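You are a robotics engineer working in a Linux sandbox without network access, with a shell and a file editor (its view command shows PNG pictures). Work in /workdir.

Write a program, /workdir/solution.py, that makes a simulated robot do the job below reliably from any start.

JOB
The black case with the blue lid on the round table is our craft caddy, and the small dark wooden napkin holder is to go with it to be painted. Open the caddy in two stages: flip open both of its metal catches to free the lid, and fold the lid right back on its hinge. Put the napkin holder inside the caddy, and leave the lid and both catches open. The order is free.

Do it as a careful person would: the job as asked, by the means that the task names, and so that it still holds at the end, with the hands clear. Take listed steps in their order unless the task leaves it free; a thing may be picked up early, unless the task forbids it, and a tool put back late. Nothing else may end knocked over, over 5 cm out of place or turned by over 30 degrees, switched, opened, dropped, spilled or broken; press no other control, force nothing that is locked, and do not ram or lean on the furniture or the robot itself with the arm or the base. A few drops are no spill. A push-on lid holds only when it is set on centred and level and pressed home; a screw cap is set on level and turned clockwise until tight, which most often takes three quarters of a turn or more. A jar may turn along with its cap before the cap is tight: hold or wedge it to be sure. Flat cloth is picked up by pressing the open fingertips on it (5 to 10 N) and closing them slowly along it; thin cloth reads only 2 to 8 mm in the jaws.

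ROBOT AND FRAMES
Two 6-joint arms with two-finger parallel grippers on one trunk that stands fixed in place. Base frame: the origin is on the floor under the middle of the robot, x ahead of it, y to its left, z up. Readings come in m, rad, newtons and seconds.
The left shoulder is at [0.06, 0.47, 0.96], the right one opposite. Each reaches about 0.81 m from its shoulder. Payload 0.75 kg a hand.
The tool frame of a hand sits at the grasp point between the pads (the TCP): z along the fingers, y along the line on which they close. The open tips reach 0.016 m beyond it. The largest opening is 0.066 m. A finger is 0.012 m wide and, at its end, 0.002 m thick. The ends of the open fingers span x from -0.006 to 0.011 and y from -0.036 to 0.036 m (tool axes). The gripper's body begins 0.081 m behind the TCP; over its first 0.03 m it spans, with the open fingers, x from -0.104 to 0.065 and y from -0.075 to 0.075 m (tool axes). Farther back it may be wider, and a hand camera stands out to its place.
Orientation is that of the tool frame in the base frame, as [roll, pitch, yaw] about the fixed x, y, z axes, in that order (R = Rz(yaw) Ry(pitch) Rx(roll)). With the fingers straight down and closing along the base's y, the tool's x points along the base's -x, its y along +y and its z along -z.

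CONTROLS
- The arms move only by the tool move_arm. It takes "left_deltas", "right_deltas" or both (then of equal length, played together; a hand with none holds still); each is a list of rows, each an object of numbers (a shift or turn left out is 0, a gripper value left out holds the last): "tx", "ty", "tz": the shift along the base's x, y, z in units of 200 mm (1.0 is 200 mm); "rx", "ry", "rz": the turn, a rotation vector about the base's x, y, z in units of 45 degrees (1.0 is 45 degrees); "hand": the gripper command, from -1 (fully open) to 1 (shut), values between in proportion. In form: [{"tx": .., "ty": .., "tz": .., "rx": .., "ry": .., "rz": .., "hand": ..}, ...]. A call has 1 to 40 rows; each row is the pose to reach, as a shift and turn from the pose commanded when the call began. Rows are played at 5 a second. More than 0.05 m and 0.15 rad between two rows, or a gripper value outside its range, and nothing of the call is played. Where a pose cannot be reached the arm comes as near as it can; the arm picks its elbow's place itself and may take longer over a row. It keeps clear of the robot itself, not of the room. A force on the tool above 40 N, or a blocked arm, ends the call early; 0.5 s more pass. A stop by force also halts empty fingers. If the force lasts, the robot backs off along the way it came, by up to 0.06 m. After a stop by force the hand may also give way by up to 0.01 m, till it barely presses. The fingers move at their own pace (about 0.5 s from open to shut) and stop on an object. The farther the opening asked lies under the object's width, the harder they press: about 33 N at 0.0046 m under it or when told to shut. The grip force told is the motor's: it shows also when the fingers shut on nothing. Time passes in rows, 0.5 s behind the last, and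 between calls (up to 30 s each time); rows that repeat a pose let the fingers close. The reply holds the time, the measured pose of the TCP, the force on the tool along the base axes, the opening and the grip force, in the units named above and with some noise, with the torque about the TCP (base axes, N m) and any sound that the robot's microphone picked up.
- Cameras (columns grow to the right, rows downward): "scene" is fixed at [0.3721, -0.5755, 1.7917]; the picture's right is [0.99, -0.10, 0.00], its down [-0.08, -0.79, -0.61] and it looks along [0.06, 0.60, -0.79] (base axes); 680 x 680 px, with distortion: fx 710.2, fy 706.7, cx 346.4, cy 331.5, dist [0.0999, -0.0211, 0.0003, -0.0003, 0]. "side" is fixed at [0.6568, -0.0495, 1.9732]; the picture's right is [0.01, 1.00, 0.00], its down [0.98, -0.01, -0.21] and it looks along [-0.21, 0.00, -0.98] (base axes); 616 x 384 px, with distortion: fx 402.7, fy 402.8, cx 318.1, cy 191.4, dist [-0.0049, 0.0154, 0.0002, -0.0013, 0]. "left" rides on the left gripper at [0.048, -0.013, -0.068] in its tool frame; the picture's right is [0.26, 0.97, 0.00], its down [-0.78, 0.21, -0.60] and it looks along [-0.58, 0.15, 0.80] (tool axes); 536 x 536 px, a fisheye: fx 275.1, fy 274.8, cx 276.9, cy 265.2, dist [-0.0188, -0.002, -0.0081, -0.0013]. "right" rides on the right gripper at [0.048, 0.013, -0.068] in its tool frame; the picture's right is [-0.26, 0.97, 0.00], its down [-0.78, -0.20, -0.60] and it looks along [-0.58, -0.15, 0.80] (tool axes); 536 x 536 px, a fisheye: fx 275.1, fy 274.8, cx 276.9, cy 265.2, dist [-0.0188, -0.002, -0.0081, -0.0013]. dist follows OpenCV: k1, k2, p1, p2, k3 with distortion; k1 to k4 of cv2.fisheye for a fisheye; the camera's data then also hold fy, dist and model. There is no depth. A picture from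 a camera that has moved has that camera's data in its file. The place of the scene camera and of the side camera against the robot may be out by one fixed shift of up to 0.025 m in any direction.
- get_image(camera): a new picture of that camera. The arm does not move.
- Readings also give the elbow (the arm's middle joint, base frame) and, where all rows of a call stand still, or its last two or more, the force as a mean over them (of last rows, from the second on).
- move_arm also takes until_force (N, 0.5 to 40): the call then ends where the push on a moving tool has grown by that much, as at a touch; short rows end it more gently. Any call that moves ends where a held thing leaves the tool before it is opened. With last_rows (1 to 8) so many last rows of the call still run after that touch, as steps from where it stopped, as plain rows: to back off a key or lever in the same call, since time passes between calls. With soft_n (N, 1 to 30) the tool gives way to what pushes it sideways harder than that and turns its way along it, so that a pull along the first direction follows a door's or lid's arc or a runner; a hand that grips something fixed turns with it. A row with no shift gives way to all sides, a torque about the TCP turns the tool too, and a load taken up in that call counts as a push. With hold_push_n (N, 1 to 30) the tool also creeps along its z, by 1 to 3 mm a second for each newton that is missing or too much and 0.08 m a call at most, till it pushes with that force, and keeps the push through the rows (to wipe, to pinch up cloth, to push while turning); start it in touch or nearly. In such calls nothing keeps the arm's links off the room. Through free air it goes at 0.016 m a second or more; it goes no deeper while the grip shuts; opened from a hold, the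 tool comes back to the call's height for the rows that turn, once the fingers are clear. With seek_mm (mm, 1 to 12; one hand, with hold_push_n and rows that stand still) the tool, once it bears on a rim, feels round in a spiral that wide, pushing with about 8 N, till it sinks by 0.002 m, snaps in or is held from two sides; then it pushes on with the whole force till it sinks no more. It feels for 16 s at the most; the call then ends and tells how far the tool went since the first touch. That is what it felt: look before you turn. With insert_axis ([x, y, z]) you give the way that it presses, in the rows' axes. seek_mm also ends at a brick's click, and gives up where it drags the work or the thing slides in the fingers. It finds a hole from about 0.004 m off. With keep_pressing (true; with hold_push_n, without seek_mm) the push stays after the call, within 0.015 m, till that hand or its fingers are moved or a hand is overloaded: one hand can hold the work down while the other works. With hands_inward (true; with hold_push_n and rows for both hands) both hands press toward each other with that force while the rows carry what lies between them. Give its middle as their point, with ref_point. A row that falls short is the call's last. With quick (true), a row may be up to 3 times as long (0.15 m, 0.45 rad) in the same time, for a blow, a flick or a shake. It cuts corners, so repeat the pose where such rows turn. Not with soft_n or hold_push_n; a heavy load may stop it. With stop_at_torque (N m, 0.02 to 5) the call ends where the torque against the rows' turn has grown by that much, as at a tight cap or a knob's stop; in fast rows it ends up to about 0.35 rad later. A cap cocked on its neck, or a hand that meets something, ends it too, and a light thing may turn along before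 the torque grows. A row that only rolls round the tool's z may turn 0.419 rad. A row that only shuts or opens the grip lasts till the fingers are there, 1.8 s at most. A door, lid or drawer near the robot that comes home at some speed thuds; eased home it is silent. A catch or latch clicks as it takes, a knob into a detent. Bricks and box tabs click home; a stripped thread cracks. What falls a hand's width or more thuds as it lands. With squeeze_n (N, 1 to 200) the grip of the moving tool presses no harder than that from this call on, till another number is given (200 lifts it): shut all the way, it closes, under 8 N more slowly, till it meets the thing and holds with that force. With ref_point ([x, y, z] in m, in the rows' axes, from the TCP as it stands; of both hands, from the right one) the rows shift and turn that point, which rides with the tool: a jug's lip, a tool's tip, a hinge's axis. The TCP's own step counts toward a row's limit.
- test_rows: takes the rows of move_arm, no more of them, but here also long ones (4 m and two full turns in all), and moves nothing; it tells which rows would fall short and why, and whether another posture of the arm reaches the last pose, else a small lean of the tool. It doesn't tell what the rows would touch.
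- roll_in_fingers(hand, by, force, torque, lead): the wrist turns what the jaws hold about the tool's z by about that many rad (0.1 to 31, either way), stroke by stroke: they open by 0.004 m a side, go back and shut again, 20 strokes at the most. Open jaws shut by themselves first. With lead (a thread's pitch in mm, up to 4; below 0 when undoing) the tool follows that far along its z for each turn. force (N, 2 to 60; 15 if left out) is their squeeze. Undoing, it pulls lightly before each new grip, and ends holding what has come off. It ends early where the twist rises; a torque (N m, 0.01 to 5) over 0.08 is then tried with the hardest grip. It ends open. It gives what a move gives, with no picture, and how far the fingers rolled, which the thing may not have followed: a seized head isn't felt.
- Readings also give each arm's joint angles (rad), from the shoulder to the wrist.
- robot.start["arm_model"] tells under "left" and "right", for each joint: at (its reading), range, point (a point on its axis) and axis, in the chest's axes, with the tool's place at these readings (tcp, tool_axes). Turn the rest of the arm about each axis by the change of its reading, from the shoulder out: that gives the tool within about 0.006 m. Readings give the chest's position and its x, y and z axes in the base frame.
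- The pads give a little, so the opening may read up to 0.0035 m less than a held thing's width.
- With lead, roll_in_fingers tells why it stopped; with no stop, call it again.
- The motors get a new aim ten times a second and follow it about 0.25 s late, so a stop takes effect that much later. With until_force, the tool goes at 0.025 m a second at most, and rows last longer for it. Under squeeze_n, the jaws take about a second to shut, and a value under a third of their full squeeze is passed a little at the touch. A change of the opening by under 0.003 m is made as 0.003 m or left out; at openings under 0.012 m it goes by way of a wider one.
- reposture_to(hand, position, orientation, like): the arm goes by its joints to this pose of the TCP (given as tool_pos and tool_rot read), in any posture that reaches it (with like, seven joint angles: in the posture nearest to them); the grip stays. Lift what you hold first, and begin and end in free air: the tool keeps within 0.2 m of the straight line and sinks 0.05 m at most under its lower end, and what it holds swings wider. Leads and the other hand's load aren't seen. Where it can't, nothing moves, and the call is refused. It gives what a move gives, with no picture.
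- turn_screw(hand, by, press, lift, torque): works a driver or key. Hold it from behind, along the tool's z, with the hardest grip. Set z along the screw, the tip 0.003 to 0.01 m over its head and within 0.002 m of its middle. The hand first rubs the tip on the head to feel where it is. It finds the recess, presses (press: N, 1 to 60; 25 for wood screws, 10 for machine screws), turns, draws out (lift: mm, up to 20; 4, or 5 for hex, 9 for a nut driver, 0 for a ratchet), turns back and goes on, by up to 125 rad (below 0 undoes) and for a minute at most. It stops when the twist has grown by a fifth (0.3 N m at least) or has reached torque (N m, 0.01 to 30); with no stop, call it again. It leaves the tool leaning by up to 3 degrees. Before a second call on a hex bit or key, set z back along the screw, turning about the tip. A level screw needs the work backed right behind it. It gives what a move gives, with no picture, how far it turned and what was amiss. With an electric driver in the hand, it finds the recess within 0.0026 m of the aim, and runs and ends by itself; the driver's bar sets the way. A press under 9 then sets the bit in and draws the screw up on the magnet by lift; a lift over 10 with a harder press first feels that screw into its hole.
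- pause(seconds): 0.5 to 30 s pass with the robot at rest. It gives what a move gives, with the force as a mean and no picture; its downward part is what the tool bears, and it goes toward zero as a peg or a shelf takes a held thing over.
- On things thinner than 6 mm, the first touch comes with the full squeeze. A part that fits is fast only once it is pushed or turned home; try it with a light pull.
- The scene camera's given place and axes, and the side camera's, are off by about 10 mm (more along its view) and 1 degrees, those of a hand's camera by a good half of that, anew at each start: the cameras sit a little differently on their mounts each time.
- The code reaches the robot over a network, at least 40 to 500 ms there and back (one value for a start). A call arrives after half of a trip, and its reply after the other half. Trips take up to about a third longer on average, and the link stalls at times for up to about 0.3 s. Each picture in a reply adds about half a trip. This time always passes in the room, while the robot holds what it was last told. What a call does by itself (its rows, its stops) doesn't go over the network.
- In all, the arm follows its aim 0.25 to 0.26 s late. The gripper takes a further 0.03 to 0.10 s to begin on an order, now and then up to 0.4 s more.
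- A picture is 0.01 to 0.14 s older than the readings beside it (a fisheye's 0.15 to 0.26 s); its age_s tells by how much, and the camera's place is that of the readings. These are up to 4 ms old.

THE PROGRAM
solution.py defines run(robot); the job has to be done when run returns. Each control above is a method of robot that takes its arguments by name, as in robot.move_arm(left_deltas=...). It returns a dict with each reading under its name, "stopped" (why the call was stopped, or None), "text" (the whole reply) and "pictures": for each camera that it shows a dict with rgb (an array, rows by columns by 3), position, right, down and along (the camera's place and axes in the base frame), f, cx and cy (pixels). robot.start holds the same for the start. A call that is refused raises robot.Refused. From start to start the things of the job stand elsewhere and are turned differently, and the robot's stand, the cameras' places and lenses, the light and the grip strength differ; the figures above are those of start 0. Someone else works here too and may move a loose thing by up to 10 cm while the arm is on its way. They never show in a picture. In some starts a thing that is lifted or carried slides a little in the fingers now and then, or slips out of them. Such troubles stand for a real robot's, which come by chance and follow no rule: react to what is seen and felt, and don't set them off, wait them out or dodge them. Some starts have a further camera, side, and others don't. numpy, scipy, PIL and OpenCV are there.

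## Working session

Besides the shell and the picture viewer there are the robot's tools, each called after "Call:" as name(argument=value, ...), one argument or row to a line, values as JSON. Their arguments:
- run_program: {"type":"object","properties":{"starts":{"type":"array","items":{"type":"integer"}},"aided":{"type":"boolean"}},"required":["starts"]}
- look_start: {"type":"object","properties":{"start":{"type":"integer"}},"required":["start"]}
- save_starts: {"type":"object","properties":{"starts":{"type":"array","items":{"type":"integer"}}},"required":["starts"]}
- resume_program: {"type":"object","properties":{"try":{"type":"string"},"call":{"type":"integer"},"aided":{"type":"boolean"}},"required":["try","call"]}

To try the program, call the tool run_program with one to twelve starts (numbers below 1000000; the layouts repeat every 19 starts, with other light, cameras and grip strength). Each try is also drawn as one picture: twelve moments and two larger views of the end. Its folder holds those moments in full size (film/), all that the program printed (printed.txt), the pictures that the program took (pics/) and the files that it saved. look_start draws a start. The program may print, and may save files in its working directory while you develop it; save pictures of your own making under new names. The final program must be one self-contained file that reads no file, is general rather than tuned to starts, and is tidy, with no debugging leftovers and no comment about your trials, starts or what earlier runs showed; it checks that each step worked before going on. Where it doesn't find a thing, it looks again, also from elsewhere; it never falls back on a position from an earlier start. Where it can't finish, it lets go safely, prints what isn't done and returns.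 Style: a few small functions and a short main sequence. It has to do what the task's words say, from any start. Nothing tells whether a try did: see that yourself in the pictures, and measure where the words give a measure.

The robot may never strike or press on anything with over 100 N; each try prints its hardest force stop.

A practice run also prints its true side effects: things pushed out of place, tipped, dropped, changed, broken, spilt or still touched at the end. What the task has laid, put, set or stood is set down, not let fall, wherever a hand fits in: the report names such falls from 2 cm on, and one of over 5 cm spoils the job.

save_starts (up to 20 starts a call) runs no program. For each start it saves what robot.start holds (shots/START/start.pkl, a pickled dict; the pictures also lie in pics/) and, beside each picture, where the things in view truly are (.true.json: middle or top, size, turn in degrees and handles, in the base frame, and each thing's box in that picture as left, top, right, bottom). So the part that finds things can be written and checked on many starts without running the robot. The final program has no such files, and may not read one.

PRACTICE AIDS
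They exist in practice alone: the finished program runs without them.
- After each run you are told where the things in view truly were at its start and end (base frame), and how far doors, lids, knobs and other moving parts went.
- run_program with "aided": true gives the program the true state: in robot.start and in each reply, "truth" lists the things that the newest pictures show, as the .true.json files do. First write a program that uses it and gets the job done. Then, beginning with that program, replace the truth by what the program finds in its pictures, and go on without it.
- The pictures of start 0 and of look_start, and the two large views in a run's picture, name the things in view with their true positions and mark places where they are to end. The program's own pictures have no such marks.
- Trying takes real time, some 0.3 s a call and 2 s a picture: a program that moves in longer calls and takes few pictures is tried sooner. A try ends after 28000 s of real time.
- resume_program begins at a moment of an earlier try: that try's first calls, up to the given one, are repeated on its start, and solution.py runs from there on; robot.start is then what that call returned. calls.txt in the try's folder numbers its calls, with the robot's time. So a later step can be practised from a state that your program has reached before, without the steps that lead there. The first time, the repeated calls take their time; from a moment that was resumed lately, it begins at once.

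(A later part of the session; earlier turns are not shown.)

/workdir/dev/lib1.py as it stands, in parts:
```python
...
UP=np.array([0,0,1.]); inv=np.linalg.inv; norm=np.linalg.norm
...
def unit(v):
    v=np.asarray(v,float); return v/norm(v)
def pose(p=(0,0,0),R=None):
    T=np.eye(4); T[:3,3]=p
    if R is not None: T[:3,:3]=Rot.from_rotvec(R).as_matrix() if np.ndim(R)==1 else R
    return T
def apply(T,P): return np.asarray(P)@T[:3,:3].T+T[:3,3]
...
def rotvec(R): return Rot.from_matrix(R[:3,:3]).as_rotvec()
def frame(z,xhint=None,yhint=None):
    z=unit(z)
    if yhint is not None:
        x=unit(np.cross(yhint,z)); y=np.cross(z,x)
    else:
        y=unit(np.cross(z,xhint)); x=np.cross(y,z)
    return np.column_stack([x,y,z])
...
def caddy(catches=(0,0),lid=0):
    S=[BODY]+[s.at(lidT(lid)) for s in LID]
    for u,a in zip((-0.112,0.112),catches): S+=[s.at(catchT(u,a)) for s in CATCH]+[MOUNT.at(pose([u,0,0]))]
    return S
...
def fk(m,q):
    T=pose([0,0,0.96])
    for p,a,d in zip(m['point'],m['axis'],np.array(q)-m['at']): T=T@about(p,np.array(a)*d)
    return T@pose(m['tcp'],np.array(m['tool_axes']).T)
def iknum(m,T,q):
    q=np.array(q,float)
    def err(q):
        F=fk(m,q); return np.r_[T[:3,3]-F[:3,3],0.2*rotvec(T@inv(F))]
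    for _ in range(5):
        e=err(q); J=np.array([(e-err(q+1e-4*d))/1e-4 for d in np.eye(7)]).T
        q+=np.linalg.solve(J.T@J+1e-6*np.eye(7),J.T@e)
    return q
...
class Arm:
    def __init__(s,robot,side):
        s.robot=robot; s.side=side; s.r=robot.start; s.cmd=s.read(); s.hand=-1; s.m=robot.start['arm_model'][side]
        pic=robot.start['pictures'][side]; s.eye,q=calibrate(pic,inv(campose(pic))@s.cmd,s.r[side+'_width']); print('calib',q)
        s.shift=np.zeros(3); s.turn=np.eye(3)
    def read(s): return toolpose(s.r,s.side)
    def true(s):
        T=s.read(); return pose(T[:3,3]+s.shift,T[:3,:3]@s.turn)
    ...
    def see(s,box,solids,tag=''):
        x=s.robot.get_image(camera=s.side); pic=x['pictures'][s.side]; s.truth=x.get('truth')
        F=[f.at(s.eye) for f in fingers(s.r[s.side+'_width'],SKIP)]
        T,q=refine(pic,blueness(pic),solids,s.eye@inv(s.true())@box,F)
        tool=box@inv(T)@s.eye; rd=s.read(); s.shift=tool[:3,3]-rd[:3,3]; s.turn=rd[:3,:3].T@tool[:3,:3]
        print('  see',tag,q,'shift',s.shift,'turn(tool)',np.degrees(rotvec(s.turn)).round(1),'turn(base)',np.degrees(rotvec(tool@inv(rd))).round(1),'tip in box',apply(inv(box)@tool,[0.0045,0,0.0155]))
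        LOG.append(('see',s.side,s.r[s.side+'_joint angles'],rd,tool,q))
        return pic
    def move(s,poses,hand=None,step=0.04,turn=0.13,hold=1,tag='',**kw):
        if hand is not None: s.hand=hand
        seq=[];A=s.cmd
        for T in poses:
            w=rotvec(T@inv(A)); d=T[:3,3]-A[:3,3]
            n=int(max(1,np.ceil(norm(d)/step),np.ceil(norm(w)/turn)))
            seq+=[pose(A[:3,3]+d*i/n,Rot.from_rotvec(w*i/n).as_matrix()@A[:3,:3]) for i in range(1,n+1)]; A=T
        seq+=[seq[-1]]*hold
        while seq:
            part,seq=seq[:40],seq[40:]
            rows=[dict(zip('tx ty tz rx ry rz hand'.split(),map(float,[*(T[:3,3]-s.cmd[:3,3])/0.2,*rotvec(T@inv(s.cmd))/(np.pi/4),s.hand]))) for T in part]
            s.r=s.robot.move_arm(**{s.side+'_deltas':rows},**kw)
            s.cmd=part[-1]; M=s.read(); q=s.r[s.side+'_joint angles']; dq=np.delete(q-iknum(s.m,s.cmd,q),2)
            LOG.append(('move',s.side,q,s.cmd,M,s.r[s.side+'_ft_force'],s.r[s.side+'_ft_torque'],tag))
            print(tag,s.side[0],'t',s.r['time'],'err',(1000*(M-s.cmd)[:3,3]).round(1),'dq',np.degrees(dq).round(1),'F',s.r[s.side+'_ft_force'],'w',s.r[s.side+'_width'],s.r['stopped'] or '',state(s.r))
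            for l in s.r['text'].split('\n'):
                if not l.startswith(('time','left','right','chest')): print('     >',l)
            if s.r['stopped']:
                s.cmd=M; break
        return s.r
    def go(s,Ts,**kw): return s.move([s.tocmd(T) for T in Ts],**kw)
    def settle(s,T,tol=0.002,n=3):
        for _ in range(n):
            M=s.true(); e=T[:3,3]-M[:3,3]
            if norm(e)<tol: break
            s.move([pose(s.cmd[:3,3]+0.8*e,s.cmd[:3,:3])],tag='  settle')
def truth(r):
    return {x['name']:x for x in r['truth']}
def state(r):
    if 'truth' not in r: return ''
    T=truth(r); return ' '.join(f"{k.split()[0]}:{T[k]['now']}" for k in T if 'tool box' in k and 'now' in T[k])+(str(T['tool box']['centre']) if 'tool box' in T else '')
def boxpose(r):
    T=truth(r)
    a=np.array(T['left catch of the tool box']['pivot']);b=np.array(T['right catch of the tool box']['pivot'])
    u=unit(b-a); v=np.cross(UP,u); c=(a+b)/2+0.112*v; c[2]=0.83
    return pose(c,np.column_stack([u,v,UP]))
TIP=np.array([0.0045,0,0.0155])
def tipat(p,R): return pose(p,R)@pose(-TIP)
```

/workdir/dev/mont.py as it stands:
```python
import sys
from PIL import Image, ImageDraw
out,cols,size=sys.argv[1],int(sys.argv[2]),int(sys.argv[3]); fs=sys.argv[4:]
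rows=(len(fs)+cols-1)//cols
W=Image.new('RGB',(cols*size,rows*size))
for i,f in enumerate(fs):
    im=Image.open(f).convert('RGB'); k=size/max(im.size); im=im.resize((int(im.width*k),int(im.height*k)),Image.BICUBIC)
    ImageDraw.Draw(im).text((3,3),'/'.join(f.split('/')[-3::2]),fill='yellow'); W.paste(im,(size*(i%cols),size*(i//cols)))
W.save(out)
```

```bash
cd /workdir; head -c 9000 runs/003_start10/printed.txt | grep -v "stops so far" | cut -c1-260
```

```text
calib {'n': 92, 'inl': 91, 'sd': array([0.0045, 0.0046, 0.0026, 0.0005, 0.0004, 0.0004])}
above r t 3.8 err [-0.2 -0.  -4. ] dq [-0.2 -0.   0.8  0.7 -0.2  0.3] F [-23.8, -19.8, -18.6] w 0.066  left:-0.0 right:-0.0 tool:-0.0[0.558, -0.055, 0.891]
  see  {'n': 216, 'inl': 195, 'sd': array([0.0027, 0.0028, 0.0021, 0.0007, 0.0007, 0.0004])} shift [ 0.0013  0.0003 -0.0023] turn(tool) [0.8 2.2 1.2] turn(base) [-2.1 -0.9 -1.4] tip in box [-0.111  -0.1103  0.2639]
near r t 5.7 err [ 0.7 -0.3 -1.8] dq [-0.4  0.2 -0.   0.6 -0.  -0.3] F [1.6, 1.4, 5.6] w 0.0  left:-0.0 right:-0.0 tool:-0.0[0.558, -0.055, 0.891]
  see  {'n': 150, 'inl': 121, 'sd': array([0.0039, 0.0021, 0.0027, 0.0004, 0.0005, 0.0004])} shift [ 0.0016 -0.0007 -0.0018] turn(tool) [1.  2.1 0.7] turn(base) [-2.  -1.1 -0.9] tip in box [-0.1111 -0.0712  0.2086]
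  settle r t 7.1 err [ 0.6 -0.6 -2.7] dq [-0.3  0.   0.4  0.6 -0.3 -0.2] F [-13.6, -13.3, -7.7] w 0.0  left:-0.0 right:-0.0 tool:-0.0[0.558, -0.055, 0.891]
  see  {'n': 151, 'inl': 122, 'sd': array([0.0044, 0.0022, 0.0027, 0.0004, 0.0006, 0.0004])} shift [ 0.0015 -0.0004 -0.0019] turn(tool) [1.1 2.1 0.8] turn(base) [-2.  -1.2 -1. ] tip in box [-0.112  -0.0701  0.2087]
z0.195 r t 8.6 err [  1.8  -0.1 -11.2] dq [-0.3  1.1  0.1  0.6 -0.  -0.4] F [15.6, 14.0, 8.8] w 0.0  left:-0.0 right:-0.0 tool:-0.0[0.558, -0.055, 0.891]
      tip [-0.1111 -0.0696  0.1865]
z0.185 r t 9.8 err [ 1.7 -0.2 -9.2] dq [-0.3  0.9  0.1  0.6 -0.2 -0.3] F [20.2, 17.0, 14.7] w 0.0  left:-0.0 right:-0.0 tool:-0.0[0.558, -0.055, 0.891]
      tip [-0.1111 -0.0696  0.1784]
z0.179 r t 10.9 err [ 1.6 -0.3 -3.2] dq [-0.3  0.4 -0.   0.6 -0.2 -0.3] F [18.0, 15.3, 17.6] w 0.0  left:0.0 right:0.0 tool:-0.0[0.558, -0.055, 0.891]
      tip [-0.1111 -0.0696  0.1784]
z0.174 r t 12.0 err [ 1.5 -0.4  1.8] dq [-0.3 -0.1 -0.2  0.6 -0.1 -0.4] F [18.0, 14.8, 19.8] w 0.0  left:-0.0 right:-0.0 tool:-0.0[0.558, -0.055, 0.891]
      tip [-0.1111 -0.0696  0.1784]
  see  {'n': 159, 'inl': 127, 'sd': array([0.0027, 0.0019, 0.0021, 0.0003, 0.0003, 0.0003])} shift [ 0.0017  0.0001 -0.0021] turn(tool) [1.1 2.4 0.5] turn(base) [-2.3 -1.2 -0.7] tip in box [-0.1109 -0.0692  0.1783]
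v-0.08 z0.174 r t 13.7 err [-1.2  6.4  2. ] dq [ 0.3  0.1 -0.5  0.9 -0.5 -0.3] F [18.5, 18.7, 17.5] w 0.0  left:-0.0 right:-0.0 tool:-0.0[0.558, -0.055, 0.891]
      tip [-0.1132 -0.0721  0.1785]
v-0.09 z0.174 r t 15.2 err [-3.4  9.9  2.1] dq [ 0.6  0.2 -0.6  1.2 -0.4 -0.2] F [17.7, 22.4, 18.8] w 0.0  left:0.1 right:-0.0 tool:-0.0[0.558, -0.056, 0.891]
      tip [-0.1153 -0.0785  0.1785]
v-0.1 z0.174 r t 16.6 err [-4.3 10.1  2. ] dq [ 0.8  0.3 -0.7  1.3 -0.2 -0.3] F [14.6, 20.0, 18.2] w 0.0  left:0.1 right:0.0 tool:-0.0[0.555, -0.062, 0.891]
      tip [-0.1162 -0.0883  0.1784]
v-0.11 z0.174 r t 18.2 err [-4.7 10.4  2.1] dq [ 0.7  0.2 -0.6  1.4 -0.3 -0.2] F [15.8, 20.2, 18.6] w 0.0  left:0.1 right:-0.0 tool:-0.0[0.552, -0.069, 0.891]
      tip [-0.1166 -0.098   0.1785]
v-0.125 z0.174 r t 19.7 err [-4.2 10.4  2.1] dq [ 0.7  0.2 -0.7  1.3 -0.2 -0.3] F [15.2, 18.8, 18.7] w 0.0  left:0.1 right:0.0 tool:-0.0[0.549, -0.079, 0.891]
      tip [-0.1161 -0.113   0.1785]
v-0.14 z0.17 r t 21.5 err [-3.8 11.4  6.4] dq [ 0.8 -0.2 -0.9  1.4 -0.2 -0.4] F [15.6, 18.8, 20.6] w 0.0  left:0.1 right:-0.0 tool:-0.0[0.546, -0.089, 0.891]
      tip [-0.1156 -0.1269  0.1788]
v-0.155 z0.15 r t 23.7 err [-5.2 18.5 27.6] dq [ 1.4 -2.  -2.1  1.8 -0.1 -0.4] F [-5.2, -2.3, -2.9] w 0.0 stopped in row 6 (right hand): the force on the tool passed its limit at 40 N (the readings are from after the stop); the commanded pose is now the measur
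     > stopped in row 6 (right hand): the force on the tool passed its limit at 40 N (the readings are from after the stop); the commanded pose is now the measured one
      tip [-0.116  -0.1342  0.18  ]
v-0.165 z0.13 r t 26.2 err [-5.6 28.  47.1] dq [ 2.5 -3.1 -3.8  1.7  0.6  0. ] F [-6.8, -4.5, -4.1] w 0.0 stopped in row 10 (right hand): the force on the tool passed its limit at 40 N (the readings are from after the stop); the commanded pose is now the measu
     > stopped in row 10 (right hand): the force on the tool passed its limit at 40 N (the readings are from after the stop); the commanded pose is now the measured one
      tip [-0.1156 -0.1344  0.1795]
v-0.17 z0.11 r t 28.8 err [-6.5 32.1 67.4] dq [ 2.9 -4.9 -4.9  1.9  1.5  0. ] F [-9.6, -5.9, -6.1] w 0.0 stopped in row 9 (right hand): the force on the tool passed its limit at 40 N (the readings are from after the stop); the commanded pose is now the measure
     > stopped in row 9 (right hand): the force on the tool passed its limit at 40 N (the readings are from after the stop); the commanded pose is now the measured one
      tip [-0.1158 -0.1349  0.1798]
v-0.17 z0.098 r t 31.4 err [-6.7 31.7 79.4] dq [ 2.9 -6.5 -4.8  2.   1.5 -0.3] F [-3.0, -1.9, 0.0] w 0.0 stopped in row 10 (right hand): the force on the tool passed its limit at 40 N (the readings are from after the stop); the commanded pose is now the measur
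     > stopped in row 10 (right hand): the force on the tool passed its limit at 40 N (the readings are from after the stop); the commanded pose is now the measured one
      tip [-0.1157 -0.1351  0.1799]
up r t 33.0 err [-0.7  0.2  2.7] dq [-0.1 -0.2 -0.2  0.2  0.2 -0.1] F [-19.4, -11.8, -12.2] w 0.0  left:-0.0 right:-0.0 tool:-0.0[0.544, -0.095, 0.891]
  see  {'n': 123, 'inl': 32, 'sd': array([0.01  , 0.0164, 0.0117, 0.008 , 0.0029, 0.0113])} shift [-0.0001  0.0136 -0.0075] turn(tool) [2.1 1.9 1.3] turn(base) [-1.7 -2.2 -1.5] tip in box [-0.1141 -0.145   0.2198]
near r t 36.3 err [-101.8  -32.9   24.1] dq [  0.5 -22.2  18.4  12.2  11.2 -78.9] F [-14.1, -9.2, -6.6] w 0.0  left:-0.0 right:-0.0 tool:-0.0[0.544, -0.095, 0.891]
  see  {'n': 105, 'inl': 5, 'sd': array([0.0458, 0.0657, 0.0406, 0.0238, 0.0096, 0.0182])} shift [ 0.0124  0.0047 -0.0116] turn(tool) [3.  2.3 1.7] turn(base) [-2.8  0.3 -3.1] tip in box [ 0.0185 -0.1109  0.2395]
  settle r t 37.6 err [-173.1  -65.9   40.8] dq [  94.3  269.2 -628.  -329.2  163.6 -266.7] F [-9.7, -6.7, -3.2] w 0.0  left:-0.0 right:-0.0 tool:-0.0[0.544, -0.095, 0.891]
  settle r t 38.5 err [-243.3  -98.9   54.8] dq [  -21.   -795.9  1538.6 -2839.   -631.5  2860.8] F [-4.5, -3.3, 0.5] w 0.0  left:-0.0 right:-0.0 tool:-0.0[0.544, -0.095, 0.891]
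  settle r t 39.5 err [-312.5 -130.8   69.5] dq [   21.5 -1463.2  2911.3 -2525.3 -1412.7 -2194.4] F [-0.5, 0.0, 2.5] w 0.0  left:-0.0 right:-0.0 tool:-0.0[0.544, -0.095, 0.891]
  see  {'n': 101, 'inl': 4, 'sd': array([0.0559, 0.0744, 0.0682, 0.0248, 0.0187, 0.0199])} shift [ 0.0101  0.0037 -0.0147] turn(tool) [3.3 2.3 1.3] turn(base) [-3.2  0.2 -2.8] tip in box [ 0.0189 -0.1104  0.2348]
z0.195 r t 40.8 err [-400.3 -172.1  105.3] dq [  207.5 -2193.8  4534.2  -860.6 -1951.1  -451.9] F [0.0, 0.6, 2.1] w 0.0  left:-0.0 right:-0.0 tool:-0.0[0.544, -0.095, 0.891]
      tip [ 0.0202 -0.1106  0.2303]
z0.185 r t 41.9 err [-397.4 -171.4   88.6] dq [  -23.4  -771.4  1527.9 -3305.8  -676.7  3325.4] F [29.2, 20.2, 11.2] w 0.0  left:-0.0 right:-0.0 tool:-0.0[0.544, -0.095, 0.891]
      tip [ 0.0227 -0.1102  0.2036]
z0.179 r t 43.0 err [-397.5 -171.7   87.8] dq [-162.2  247.2 -243.2  329.3  266.   277.1] F [30.8, 22.0, 11.8] w 0.0  left:-0.0 right:-0.0 tool:-0.0[0.544, -0.095, 0.891]
      tip [ 0.0226 -0.1105  0.1968]
z0.174 r t 44.2 err [-397.9 -171.5   87.9] dq [  -11.6   101.1  -234.6 -1250.9    15.6  1607.3] F [31.5, 21.2, 12.9] w 0.0  left:-0.0 right:-0.0 tool:-0.0[0.544, -0.095, 0.891]
      tip [ 0.0222 -0.1103  0.1919]
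  see  {'n': 40, 'inl': 7, 'sd': array([0.0497, 0.0777, 0.0729, 0.0283, 0.0186, 0.0274])} shift [ 0.0093 -0.0005 -0.022 ] turn(tool) [3.1 3.7 1.9] turn(base) [-3.7  1.5 -3.4] tip in box [ 0.0208 -0.1146  0.1845]
v-0.08 z0.174 r t 45.8 err [-397.  -171.5   87.8] dq [  -5.9 -101.1  171.5  139.2   66.1 -119.5] F [30.7, 20.3, 12.3] w 0.0  left:-0.0 right:-0.0 tool:-0.0[0.544, -0.095, 0.891]
      tip [ 0.0217 -0.1245  0.1844]
v-0.09 z0.174 r t 47.4 err [-397.2 -171.2   88.5] dq [-5207.7  -351.5   907.9 -3897.   6019.1  1727.6] F [29.1, 19.6, 12.0] w 0.0  left:-0.0 right:-0.0 tool:-0.0[0.544, -0.095, 0.891]
```

```bash
cd /workdir/dev && python3 - <<'E'
s=open('lib1.py').read()
s=s.replace("LOG=[]",'''SH={'left':np.array([0.06,0.47,0.96]),'right':np.array([0.06,-0.47,0.96])}
def ik(side,T):
    w=T[:3,3]-0.2*T[:3,2]-SH[side]; d=norm(w); az=np.arctan2(w[1],w[0]); dd=min(d,0.6057)
    a2=np.arccos(w[2]/d)-np.arccos((0.3058**2+dd*dd-0.09)/(2*0.3058*dd)); a3=np.arccos((dd*dd-0.3058**2-0.09)/(2*0.3058*0.3))
    M=Rot.from_euler('ZY',[az,a2+a3]).as_matrix().T@T[:3,:3]
    return d,np.degrees([az,a2,a3,*Rot.from_matrix(M).as_euler('ZYZ')])
LOG=[]''')
s=s.replace("dq=np.delete(q-iknum(s.m,s.cmd,q),2)","dq=np.radians(ik(s.side,M)[1]-ik(s.side,s.cmd)[1])")
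s=s.replace("""'w',s.r[s.side+'_width'],s.r['stopped'] or '',state(s.r))""","""'w',s.r[s.side+'_width'],s.r[s.side+'_grip_force'],'d%.3f'%ik(s.side,s.cmd)[0],'tip',(1000*apply(inv(s.box)@s.true(),TIP)).round(1),state(s.r))""")
s=s.replace("if not l.startswith(('time','left','right','chest'))","if not l.startswith(('time','left','right','chest','stops so'))")
s=s.replace("s.shift=np.zeros(3); s.turn=np.eye(3)","s.shift=np.zeros(3); s.turn=np.eye(3); s.box=np.eye(4)")
s=s.replace("""' '.join(f"{k.split()[0]}:{T[k]['now']}" for k in T if 'tool box' in k and 'now' in T[k])+(str(T['tool box']['centre']) if 'tool box' in T else '')""","""' '.join(f"{T[k]['now']}" for k in T if 'tool box' in k and 'now' in T[k])+(str(T['tool box']['centre'])+str(T['tool box']['tilt']) if 'tool box' in T else '')""")
s=s.replace("""print(tag,s.side[0],'t',s.r['time'],'err',(1000*(M-s.cmd)[:3,3]).round(1),""","""print(tag,s.side[0],'err',(1000*(M-s.cmd)[:3,3]).round(0),""")
s=s.replace("""print('  see',tag,q,'shift',s.shift,'turn(tool)',np.degrees(rotvec(s.turn)).round(1),'turn(base)',np.degrees(rotvec(tool@inv(rd))).round(1),'tip in box',apply(inv(box)@tool,[0.0045,0,0.0155]))""","""print('  see',tag,q['inl'],q['n'],'shift',(1000*s.shift).round(1),'turn(tool)',np.degrees(rotvec(s.turn)).round(1),'tip in box',(1000*apply(inv(box)@tool,[0.0045,0,0.0155])).round(1))""")
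open('lib1.py','w').write(s)
E
cat > e3.py <<'E'
def run(robot):
    box=boxpose(robot.start); A=Arm(robot,'right'); A.box=box
    at=lambda p,R:box@tipat(p,R)
    u=-0.112
    R=frame([0.25,-0.08,-1],xhint=[-1,0,0])
    A.go([at([u,-0.075,0.25],R)],hold=2,tag='above'); A.see(box,caddy())
    T=at([u,-0.078,0.205],R)
    A.go([T],hand=1,hold=2,tag='near'); A.see(box,caddy()); A.settle(T)
    base=A.cmd.copy(); cur=A.true()
    def rel(p): return pose((at(p,R)-cur)[:3,3])@base
    for z in (0.185,0.16):
        A.move([rel([u,-0.078,z])],tag=f'z{z}',step=0.01)
    A.see(box,caddy())
    for w in (0.006,0.012,0.018,0.024,0.032,0.04,0.05,0.06):
        A.move([rel([u,-0.078-w/2,0.16])],tag=f'w{w}',hand=1-w/0.033,step=0.005)
    robot.get_image(camera='scene');robot.get_image(camera='right')
    A.move([rel([u,-0.11,0.24])],tag='up'); robot.get_image(camera='scene'); A.move([A.cmd],hold=5,tag='wait')
    box=boxpose(A.r); A.box=box; c0=truth(A.r)['left catch of the tool box']['now']
    u=0.112; r=box[:3,:3].T@unit((apply(box,[u,-0.08,0.13])-SH['right'])); R=frame(r*np.sin(0.75)-UP*np.cos(0.75),xhint=-UP)
    A.go([at([u,-0.075,0.22],R)],hold=2,tag='above',hand=-1); A.see(box,caddy((c0,0)))
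    T=at([u,-0.07,0.2],R)
    A.go([T],hand=1,hold=2,tag='near'); A.see(box,caddy((c0,0))); A.settle(T)
    base=A.cmd.copy(); cur=A.true()
    for z in (0.18,0.16):
        A.move([rel([u,-0.07,z])],tag=f'z{z}',step=0.01)
    A.see(box,caddy((c0,0)))
    for w in (0.006,0.012,0.018,0.024,0.032,0.04,0.05,0.06):
        A.move([rel([u,-0.07,0.16]-R[:,1]*w/2)],tag=f'w{w}',hand=1-w/0.033,step=0.005)
    robot.get_image(camera='scene');robot.get_image(camera='right')
    A.move([rel([u-0.02,-0.11,0.23])],tag='up'); robot.get_image(camera='scene'); A.move([A.cmd],hold=5,tag='wait')
E
cat lib1.py e3.py > ../solution.py
```

```text
(no output)
```

Call:
run_program(
  starts=[10],
  aided=true,
)

```text
start 10: the program ran to its end; ended at 49 s after 45 calls; force stops 1, the hardest at 40 N; side effects: none; picture: runs/004_start10/film.png
truly, at the start (base frame, m): left catch of the tool box middle [0.45, -0.17, 0.987], turned to -0.0 degrees (shut 0.0, open 95.0); right catch of the tool box middle [0.674, -0.163, 0.987], turned to -0.0 degrees (shut 0.0, open 95.0); tool box lid middle [0.558, -0.056, 0.997], turned to -0.0 degrees (shut 0.0, open 105.0); napkin holder middle [0.529, 0.391, 0.867], turned -44.0 degrees; tool box middle [0.558, -0.055, 0.891], turned 2.0 degrees; blue reel of thread middle [0.468, -0.3, 0.85], turned 90.0 degrees
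truly, at the end (base frame, m): left catch of the tool box middle [0.459, -0.232, 0.982], turned to 24.7 degrees (shut 0.0, open 95.0); right catch of the tool box middle [0.684, -0.217, 0.987], turned to -0.0 degrees (shut 0.0, open 95.0); tool box lid middle [0.575, -0.103, 0.997], turned to -0.0 degrees (shut 0.0, open 105.0); napkin holder middle [0.529, 0.391, 0.867], turned -44.0 degrees; tool box middle [0.575, -0.102, 0.891], turned -2.0 degrees; blue reel of thread middle [0.468, -0.3, 0.85], turned 90.0 degrees
truly, parts that move: left catch of the tool box turns from 0 (shut) to 95 (open) degrees: -0 at the start, -0 to 24.7 on the way, 24.7 at the end; right catch of the tool box turns from 0 (shut) to 95 (open) degrees: -0 at the start, -0 to 0.1 on the way, -0 at the end; tool box lid turns from 0 (shut) to 105 (open) degrees: -0 at the start, -0 to -0 on the way, -0 at the end
[0.552, -0.069, 0.891]0
  settle r err [-26.  -2.  -6.] dq [ 1.1 -1.7  2.7 -0.9 -1.6  1.3] F [-11.9, -6.1, -2.2] w 0.0 0.2 d0.631 tip [ 93.3 -70.4 197.3] 24.6 -0.0 -0.0[0.552, -0.069, 0.891]0
  settle r err [-39.  -3.  -7.] dq [ 1.6 -1.5  1.7 -1.1 -0.9  1.7] F [-0.1, 0.0, 3.1] w 0.0 0.0 d0.644 tip [ 94.  -70.2 197.7] 24.6 -0.0 -0.0[0.552, -0.069, 0.891]0
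z0.18 r err [-53.  -5.   5.] dq [ 2.1 -2.   0.  -1.6  1.3  2.2] F [-1.6, 0.5, 3.2] w 0.0 0.0 d0.651 tip [ 97.7 -71.3 191.9] 24.6 -0.0 -0.0[0.552, -0.069, 0.891]0
z0.16 r err [-52.  -5.  16.] dq [  2.  -10.5  15.6  -1.6  -7.1   2.2] F [22.5, 13.8, 17.9] w 0.0 0.2 d0.645 tip [ 98.6 -71.5 183.2] 24.6 -0.0 -0.0[0.552, -0.069, 0.891]0
  see  34 68 shift [-7.6  2.1 -2.4] turn(tool) [ 2.1  0.8 -0.5] tip in box [ 99.  -71.8 182.8]
w0.006 r err [-54.  -2.  16.] dq [  2.3 -11.   16.8  -1.5  -8.1   2.1] F [6.4, 5.9, 11.7] w 0.0057 0.1 d0.645 tip [ 98.4 -70.5 182.7] 24.6 0.0 -0.0[0.552, -0.069, 0.891]0
w0.012 r err [-56.   2.  16.] dq [  2.5 -11.1  16.8  -1.1  -7.8   2.2] F [-28.4, -12.3, -6.1] w 0.0114 0.1 d0.645 tip [ 97.3 -69.9 182.9] 24.6 -0.0 -0.0[0.552, -0.069, 0.891]0
w0.018 r err [-58.   6.  16.] dq [  2.9 -11.3  17.2  -1.   -8.2   1.9] F [20.9, 16.5, 20.1] w 0.0179 0.2 d0.645 tip [ 97.  -68.4 183. ] 24.6 -0.0 -0.0[0.553, -0.069, 0.891]0
w0.024 r err [-61.   9.  16.] dq [  3.2 -11.3  17.2  -1.   -8.1   2. ] F [-29.2, -9.8, -5.1] w 0.0231 0.0 d0.645 tip [ 96.2 -67.6 183.1] 24.6 0.1 -0.0[0.554, -0.07, 0.891]0
w0.032 r err [-61.  11.  16.] dq [  3.3 -11.6  17.8  -1.   -8.8   1.8] F [-3.7, 4.5, 6.9] w 0.0315 0.0 d0.645 tip [ 97.6 -69.2 183.1] 24.6 0.0 -0.0[0.558, -0.074, 0.891]0
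w0.04 r err [-61.   9.  16.] dq [  3.1 -11.2  17.   -0.9  -7.9   1.8] F [-27.3, -7.7, -2.5] w 0.0398 0.0 d0.645 tip [ 99.  -74.8 183.1] 24.6 0.0 -0.0[0.564, -0.08, 0.891]0
w0.05 r err [-61.   9.  17.] dq [  3.  -11.2  16.8  -0.5  -7.8   1.4] F [-29.7, -8.9, -4.8] w 0.0489 0.0 d0.646 tip [101.3 -79.2 183.6] 24.7 0.1 -0.0[0.57, -0.087, 0.891]0
w0.06 r err [-60.   9.  17.] dq [  2.9 -11.2  16.9  -0.4  -8.    1.1] F [-29.2, -7.9, -5.0] w 0.0593 0.1 d0.646 tip [103.6 -84.  183.5] 24.7 0.1 -0.0[0.576, -0.094, 0.891]0
up r err [-47.  -3. -17.] dq [ 1.7 -8.8 17.  -0.8 -7.3  1.1] F [26.7, 12.5, 5.0] w 0.0598 0.1 d0.641 tip [  83.1 -110.   219. ] 24.7 -0.0 -0.0[0.575, -0.102, 0.891]0
wait r err [-47.  -3. -17.] dq [ 1.7 -8.8 17.  -0.8 -7.3  1.1] F [26.8, 12.9, 5.7] w 0.0598 0.0 d0.641 tip [  83.1 -110.   219. ] 24.7 -0.0 -0.0[0.575, -0.102, 0.891]0
```

```bash
cd /workdir; head -24 runs/004_start10/printed.txt | cut -c1-220; python3 dev/mont.py view/a.png 2 700 $(ls runs/004_start10/pics/*.png | tail -11 | head -3) $(ls runs/004_start10/pics/*.png | tail -3 | head -1)
```

```text
calib {'n': 92, 'inl': 91, 'sd': array([0.0045, 0.0046, 0.0026, 0.0005, 0.0004, 0.0004])}
above r err [-0. -2. -5.] dq [-0.  -0.4  1.7 -0.4 -0.6 -0.1] F [-16.9, -17.6, -11.3] w 0.066 0.0 d0.590 tip [-112.2  -77.5  244.9] -0.0 -0.0 -0.0[0.558, -0.055, 0.891]0
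  see  115 150 shift [ 2.  -1.  -0.6] turn(tool) [ 1.8 -1.   0.9] tip in box [-109.9  -79.   244.4]
near r err [  1.   3. -19.] dq [ 0.3  2.   0.4 -0.4 -0.3  0.1] F [19.7, 21.7, 9.1] w 0.0 25.9 d0.563 tip [-111.2  -75.5  185.8] -0.0 -0.0 -0.0[0.558, -0.055, 0.891]0
  see  38 54 shift [ 1.7 -0.6 -1.3] turn(tool) [ 2.6 -2.2 -0.7] tip in box [-111.2  -75.4  185.1]
  settle r err [  0.   2. -23.] dq [ 0.3  1.7  1.5 -0.3 -0.8  0.3] F [-3.8, -3.6, -10.3] w 0.0 26.3 d0.569 tip [-112.5  -78.7  197.8] -0.0 -0.0 -0.0[0.558, -0.055, 0.891]0
  settle r err [ -0.   2. -19.] dq [ 0.3  1.2  1.7 -0.4 -0.8  0.3] F [-7.0, -6.4, -11.1] w 0.0 26.0 d0.572 tip [-112.6  -79.2  206.8] -0.0 -0.0 -0.0[0.558, -0.055, 0.891]0
z0.185 r err [  1.   3. -20.] dq [ 0.3  1.7  0.9 -0.3 -0.7  0. ] F [20.0, 21.1, 8.6] w 0.0 25.8 d0.562 tip [-111.3  -78.   185. ] -0.0 -0.0 -0.0[0.558, -0.055, 0.891]0
z0.16 r err [-0.  2. -1.] dq [ 0.3  0.2 -0.1 -0.3 -0.2  0. ] F [14.2, 15.0, 16.3] w 0.0 25.6 d0.549 tip [-111.6  -78.5  178.9] -0.0 -0.0 -0.0[0.558, -0.055, 0.891]0
  see  38 50 shift [ 0.6  0.3 -0.6] turn(tool) [ 3.7 -3.7 -1.4] tip in box [-112.2  -77.8  179.7]
w0.006 r err [-1.  6. -0.] dq [ 0.7  0.2 -0.2 -0.4 -0.8  0.3] F [13.3, 16.9, 14.8] w 0.0065 1.4 d0.548 tip [-112.3  -76.7  180. ] -0.0 -0.0 -0.0[0.558, -0.056, 0.891]0
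w0.012 r err [-1.  8.  0.] dq [ 0.9  0.2 -0.2 -0.5 -1.   0.5] F [18.6, 22.0, 17.4] w 0.0117 0.1 d0.546 tip [-112.8  -77.7  180.4] 0.1 -0.0 -0.0[0.557, -0.057, 0.891]0
w0.018 r err [-2.  9.  0.] dq [ 1.   0.3 -0.5 -0.3 -0.7  0.3] F [15.7, 20.8, 16.2] w 0.0169 0.1 d0.544 tip [-113.8  -79.4  180.5] 0.1 -0.0 -0.0[0.555, -0.06, 0.891]0
w0.024 r err [-3. 10.  1.] dq [ 1.1 -0.   0.1 -0.2 -1.1  0.2] F [4.3, 8.1, 8.0] w 0.0231 0.1 d0.542 tip [-114.8  -81.9  180.8] 0.1 -0.0 -0.0[0.554, -0.064, 0.891]0
w0.032 r err [-4. 11.  1.] dq [ 1.2  0.4 -0.7  0.  -0.6  0.3] F [12.8, 18.8, 15.6] w 0.0315 0.0 d0.540 tip [-115.3  -84.   181. ] 0.1 -0.0 -0.0[0.552, -0.068, 0.891]0
w0.04 r err [-4. 10.  1.] dq [ 1.2  0.1 -0.3 -0.1 -0.6  0.6] F [13.4, 19.7, 18.1] w 0.0408 1.1 d0.538 tip [-115.7  -89.4  181.5] 6.9 -0.0 -0.0[0.552, -0.069, 0.891]0
w0.05 r err [-4. 10.  2.] dq [ 1.1 -0.  -0.2 -0.1 -0.8  0.7] F [14.0, 19.8, 18.0] w 0.0502 1.6 d0.535 tip [-115.3  -94.7  181.9] 14.1 -0.0 -0.0[0.552, -0.069, 0.891]0
w0.06 r err [-3. 10.  2.] dq [ 1.1  0.2 -0.6  0.  -0.5  0.6] F [14.0, 19.8, 17.3] w 0.0611 2.5 d0.532 tip [-115.   -98.9  182.1] 22.2 -0.0 -0.0[0.552, -0.069, 0.891]0
up r err [-3.  1. -4.] dq [ 0.4 -0.5  1.6 -0.2 -0.8  0.2] F [-19.8, -16.9, -14.6] w 0.0603 0.1 d0.575 tip [-114.8 -110.8  255.9] 24.6 -0.0 -0.0[0.552, -0.069, 0.891]0
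wait r err [-3.  1. -4.] dq [ 0.4 -0.5  1.6 -0.2 -0.8  0.2] F [-19.6, -17.2, -15.2] w 0.0603 0.0 d0.575 tip [-114.8 -110.8  255.9] 24.6 -0.0 -0.0[0.552, -0.069, 0.891]0
above r err [-33.  -4.  -7.] dq [ 2.2 -3.8  5.6 -4.   2.7  5.8] F [-17.9, -10.0, -5.8] w 0.066 0.1 d0.619 tip [ 78.2 -77.  212.6] 24.6 -0.0 -0.0[0.552, -0.069, 0.891]0
  see  112 163 shift [-7.1  0.7 -6.9] turn(tool) [ 3.1  0.6 -0.1] tip in box [ 69.4 -76.1 205.8]
near r err [-28.  -2. -21.] dq [  1.9 -10.5  21.9  -3.6  -6.3   5.8] F [4.4, 3.6, 2.7] w 0.0 0.1 d0.607 tip [ 82.8 -70.8 178. ] 24.6 -0.0 -0.0[0.552, -0.069, 0.891]0
     > stopped in row 3 (right hand): the force on the tool passed its limit at 40 N (the readings are from after the stop); the commanded pose is now the measured one
```

View /workdir/view/a.png

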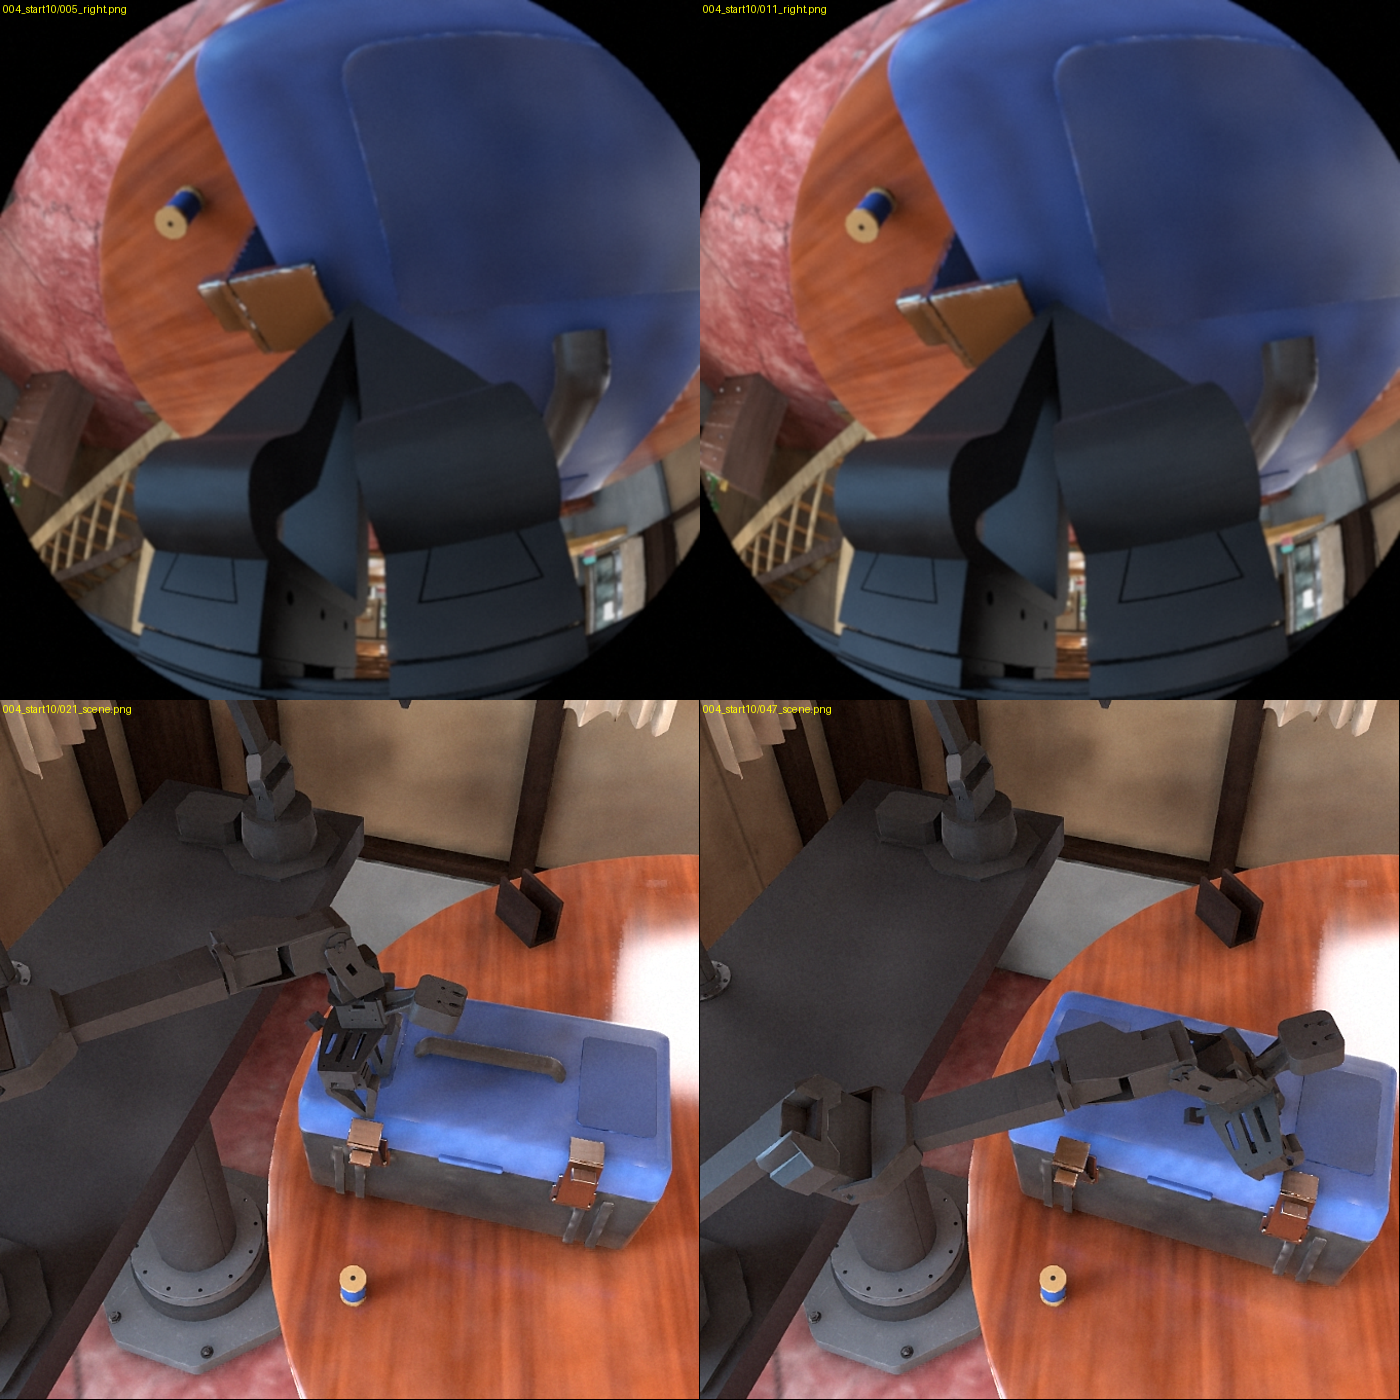

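```bash
cd /workdir/dev && cat > e4.py <<'E'
def run(robot):
    A=Arm(robot,'right')
    R=frame([0.5,0,-1],xhint=[-1,0,0]); p=np.array([0.62,-0.47,1.03])
    def m(d,**k): A.move([pose(p+d,R)],**k)
    m([0,0,0.0],tag='start')
    for i in range(2): A.move([A.cmd],hold=4,tag='wait')
    for z in(-0.005,-0.01,-0.015,-0.02,-0.025,-0.03,-0.025,-0.02,-0.015,-0.01,-0.005,0,0.005): m([0,0,z],hold=0,tag=f'z{z}')
    for st in(0.003,0.01,0.04):
        m([0,0,-0.06],step=st,tag=f'down{st}'); m([0,0,0],step=st,tag=f'up{st}')
    for st in(0.003,0.01,0.04):
        m([0,0.06,0],step=st,tag=f'left{st}'); m([0,0,0],step=st,tag=f'right{st}')
    for st in(0.003,0.01,0.04):
        m([-0.06,0,0],step=st,tag=f'back{st}'); m([0,0,0],step=st,tag=f'fwd{st}')
    for y in(0.003,0.006,0.009,0.012,0.009,0.006,0.003,0): m([0,y,0],hold=0,tag=f'y{y}')
    m([-0.2,0,0],tag='near')
    for st in(0.003,0.04):
        m([-0.2,0,-0.06],step=st,tag=f'down{st}'); m([-0.2,0,0],step=st,tag=f'up{st}')
    pickle.dump(LOG,open('log.pkl','wb'))
E
cat lib1.py e4.py > ../solution.py
cat > an4.py <<'E'
from lib1 import *
import sys
L=pickle.load(open(sys.argv[1],'rb')); m=pickle.load(open('../shots/10/start.pkl','rb'))['arm_model']
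for l in L:
    if l[0]!='move': continue
    _,side,q,cmd,M,F,Tq,tag=l; q=np.array(q); T0=fk(m[side],q)
    J=np.array([np.r_[(fk(m[side],q+1e-5*d)-T0)[:3,3],rotvec(fk(m[side],q+1e-5*d)@inv(T0))]/1e-5 for d in np.eye(7)])
    tau=np.delete(J@np.r_[F,Tq],2); dq=ik(side,M)[1]-ik(side,cmd)[1]
    print(f'{tag:10s}',(1000*(M-cmd)[:3,3]).round(1),'dq',dq.round(2),'tau',tau.round(2),'F',F)
E
```

```text
(no output)
```

Call:
run_program(
  starts=[10],
)

```text
start 10: the program ran to its end; ended at 92 s after 47 calls; force stops 0; side effects: none; picture: runs/005_start10/film.png
truly, at the start (base frame, m): left catch of the tool box middle [0.45, -0.17, 0.987], turned to -0.0 degrees (shut 0.0, open 95.0); right catch of the tool box middle [0.674, -0.163, 0.987], turned to -0.0 degrees (shut 0.0, open 95.0); tool box lid middle [0.558, -0.056, 0.997], turned to -0.0 degrees (shut 0.0, open 105.0); napkin holder middle [0.529, 0.391, 0.867], turned -44.0 degrees; tool box middle [0.558, -0.055, 0.891], turned 2.0 degrees; blue reel of thread middle [0.468, -0.3, 0.85], turned 90.0 degrees
truly, at the end (base frame, m): left catch of the tool box middle [0.45, -0.17, 0.987], turned to -0.0 degrees (shut 0.0, open 95.0); right catch of the tool box middle [0.674, -0.163, 0.987], turned to -0.0 degrees (shut 0.0, open 95.0); tool box lid middle [0.558, -0.056, 0.997], turned to -0.0 degrees (shut 0.0, open 105.0); napkin holder middle [0.529, 0.391, 0.867], turned -44.0 degrees; tool box middle [0.558, -0.055, 0.891], turned 2.0 degrees; blue reel of thread middle [0.468, -0.3, 0.85], turned 90.0 degrees
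truly, parts that move: left catch of the tool box turns from 0 (shut) to 95 (open) degrees: -0 at the start, -0 to -0 on the way, -0 at the end; right catch of the tool box turns from 0 (shut) to 95 (open) degrees: -0 at the start, -0 to -0 on the way, -0 at the end; tool box lid turns from 0 (shut) to 105 (open) degrees: -0 at the start, -0 to -0 on the way, -0 at the end
.2 1001.1] 
back0.003 r err [  1.   0. -17.] dq [ 0.   1.6  0.4 -0.1 -0.3 -0. ] F [20.1, 0.5, 4.3] w 0.066 0.0 d0.480 tip [ 563.5 -470.   997.3] 
fwd0.003 r err [-3.  0. -6.] dq [ 0.1 -0.4  1.7 -0.1 -1.   0. ] F [-23.5, 0.4, -8.0] w 0.066 0.0 d0.532 tip [ 619.8 -469.7 1007.6] 
back0.01 r err [  1.   0. -17.] dq [ 0.   1.6  0.6 -0.1 -0.4 -0. ] F [21.2, 0.7, 4.0] w 0.066 0.0 d0.480 tip [ 563.3 -469.9  996.6] 
fwd0.01 r err [-3.  1. -6.] dq [ 0.1 -0.5  1.7 -0.1 -0.9  0.1] F [-23.4, -0.2, -7.7] w 0.066 0.1 d0.532 tip [ 619.4 -469.4 1008.4] 
back0.04 r err [  2.   0. -16.] dq [ 0.1  1.8  0.  -0.1  0.   0. ] F [20.2, 0.3, 5.0] w 0.066 0.0 d0.480 tip [ 564.3 -469.8  997.7] 
fwd0.04 r err [-4.  1. -6.] dq [ 0.1 -0.7  2.  -0.1 -1.   0.1] F [-21.6, 1.0, -8.2] w 0.066 0.0 d0.532 tip [ 618.5 -469.4 1008.6] 
y0.003 r err [-4. -1. -6.] dq [-0.2 -0.6  1.9  0.2 -1.  -0.3] F [-18.9, -0.9, -6.0] w 0.066 0.0 d0.532 tip [ 618.8 -468.1 1008.6] 
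y0.006 r err [-3. -1. -6.] dq [-0.2 -0.4  1.6  0.2 -0.9 -0.3] F [-22.2, -0.9, -8.1] w 0.066 0.0 d0.532 tip [ 619.9 -465.2 1008.4] 
y0.009 r err [-3. -2. -6.] dq [-0.2 -0.4  1.6  0.2 -0.9 -0.4] F [-20.9, -0.9, -6.4] w 0.066 0.0 d0.532 tip [ 620.  -462.5 1008.2] 
y0.012 r err [-3. -2. -6.] dq [-0.2 -0.4  1.6  0.2 -0.9 -0.3] F [-17.3, -1.7, -5.5] w 0.066 0.0 d0.532 tip [ 620.1 -459.5 1008.2] 
y0.009 r err [-3.  1. -6.] dq [ 0.1 -0.3  1.5  0.  -0.9  0.1] F [-21.7, 0.1, -8.7] w 0.066 0.1 d0.532 tip [ 620.2 -459.6 1008.1] 
y0.006 r err [-3.  2. -6.] dq [ 0.2 -0.3  1.5 -0.2 -0.9  0.2] F [-20.1, 0.7, -6.1] w 0.066 0.0 d0.532 tip [ 620.2 -462.4 1008.3] 
y0.003 r err [-2.  1. -6.] dq [ 0.2 -0.3  1.5 -0.1 -0.9  0.2] F [-19.8, 0.6, -7.6] w 0.066 0.1 d0.532 tip [ 620.4 -465.7 1008.2] 
y0 r err [-2.  1. -6.] dq [ 0.2 -0.3  1.5 -0.2 -0.9  0.2] F [-19.2, 0.3, -6.8] w 0.066 0.0 d0.532 tip [ 620.3 -468.6 1008. ] 
near r err [ 1. -0. -6.] dq [-0.1  0.9  0.1  0.1 -0.1 -0.2] F [13.8, -1.0, 4.0] w 0.066 0.1 d0.368 tip [ 423.7 -470.4 1008.4] 
down0.003 r err [-1.  0.  3.] dq [ 0.  -0.7  0.1 -0.   0.2 -0. ] F [1.7, -1.5, 7.3] w 0.066 0.0 d0.330 tip [ 421.6 -469.8  957.5] 
up0.003 r err [ -3.   0. -13.] dq [-0.   0.8  1.3  0.  -0.5 -0. ] F [-0.5, 0.6, -11.3] w 0.066 0.0 d0.368 tip [ 419.4 -470.  1001. ] 
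down0.04 r err [-2.  0.  3.] dq [-0.  -0.7  0.2  0.1  0.1 -0.2] F [1.7, 1.3, 8.1] w 0.066 0.0 d0.330 tip [ 421.4 -469.9  957.2] 
up0.04 r err [ -3.  -0. -12.] dq [-0.   0.7  1.2 -0.  -0.3 -0.1] F [0.0, 0.4, -10.1] w 0.066 0.1 d0.368 tip [ 419.2 -470.4 1001.8]
```

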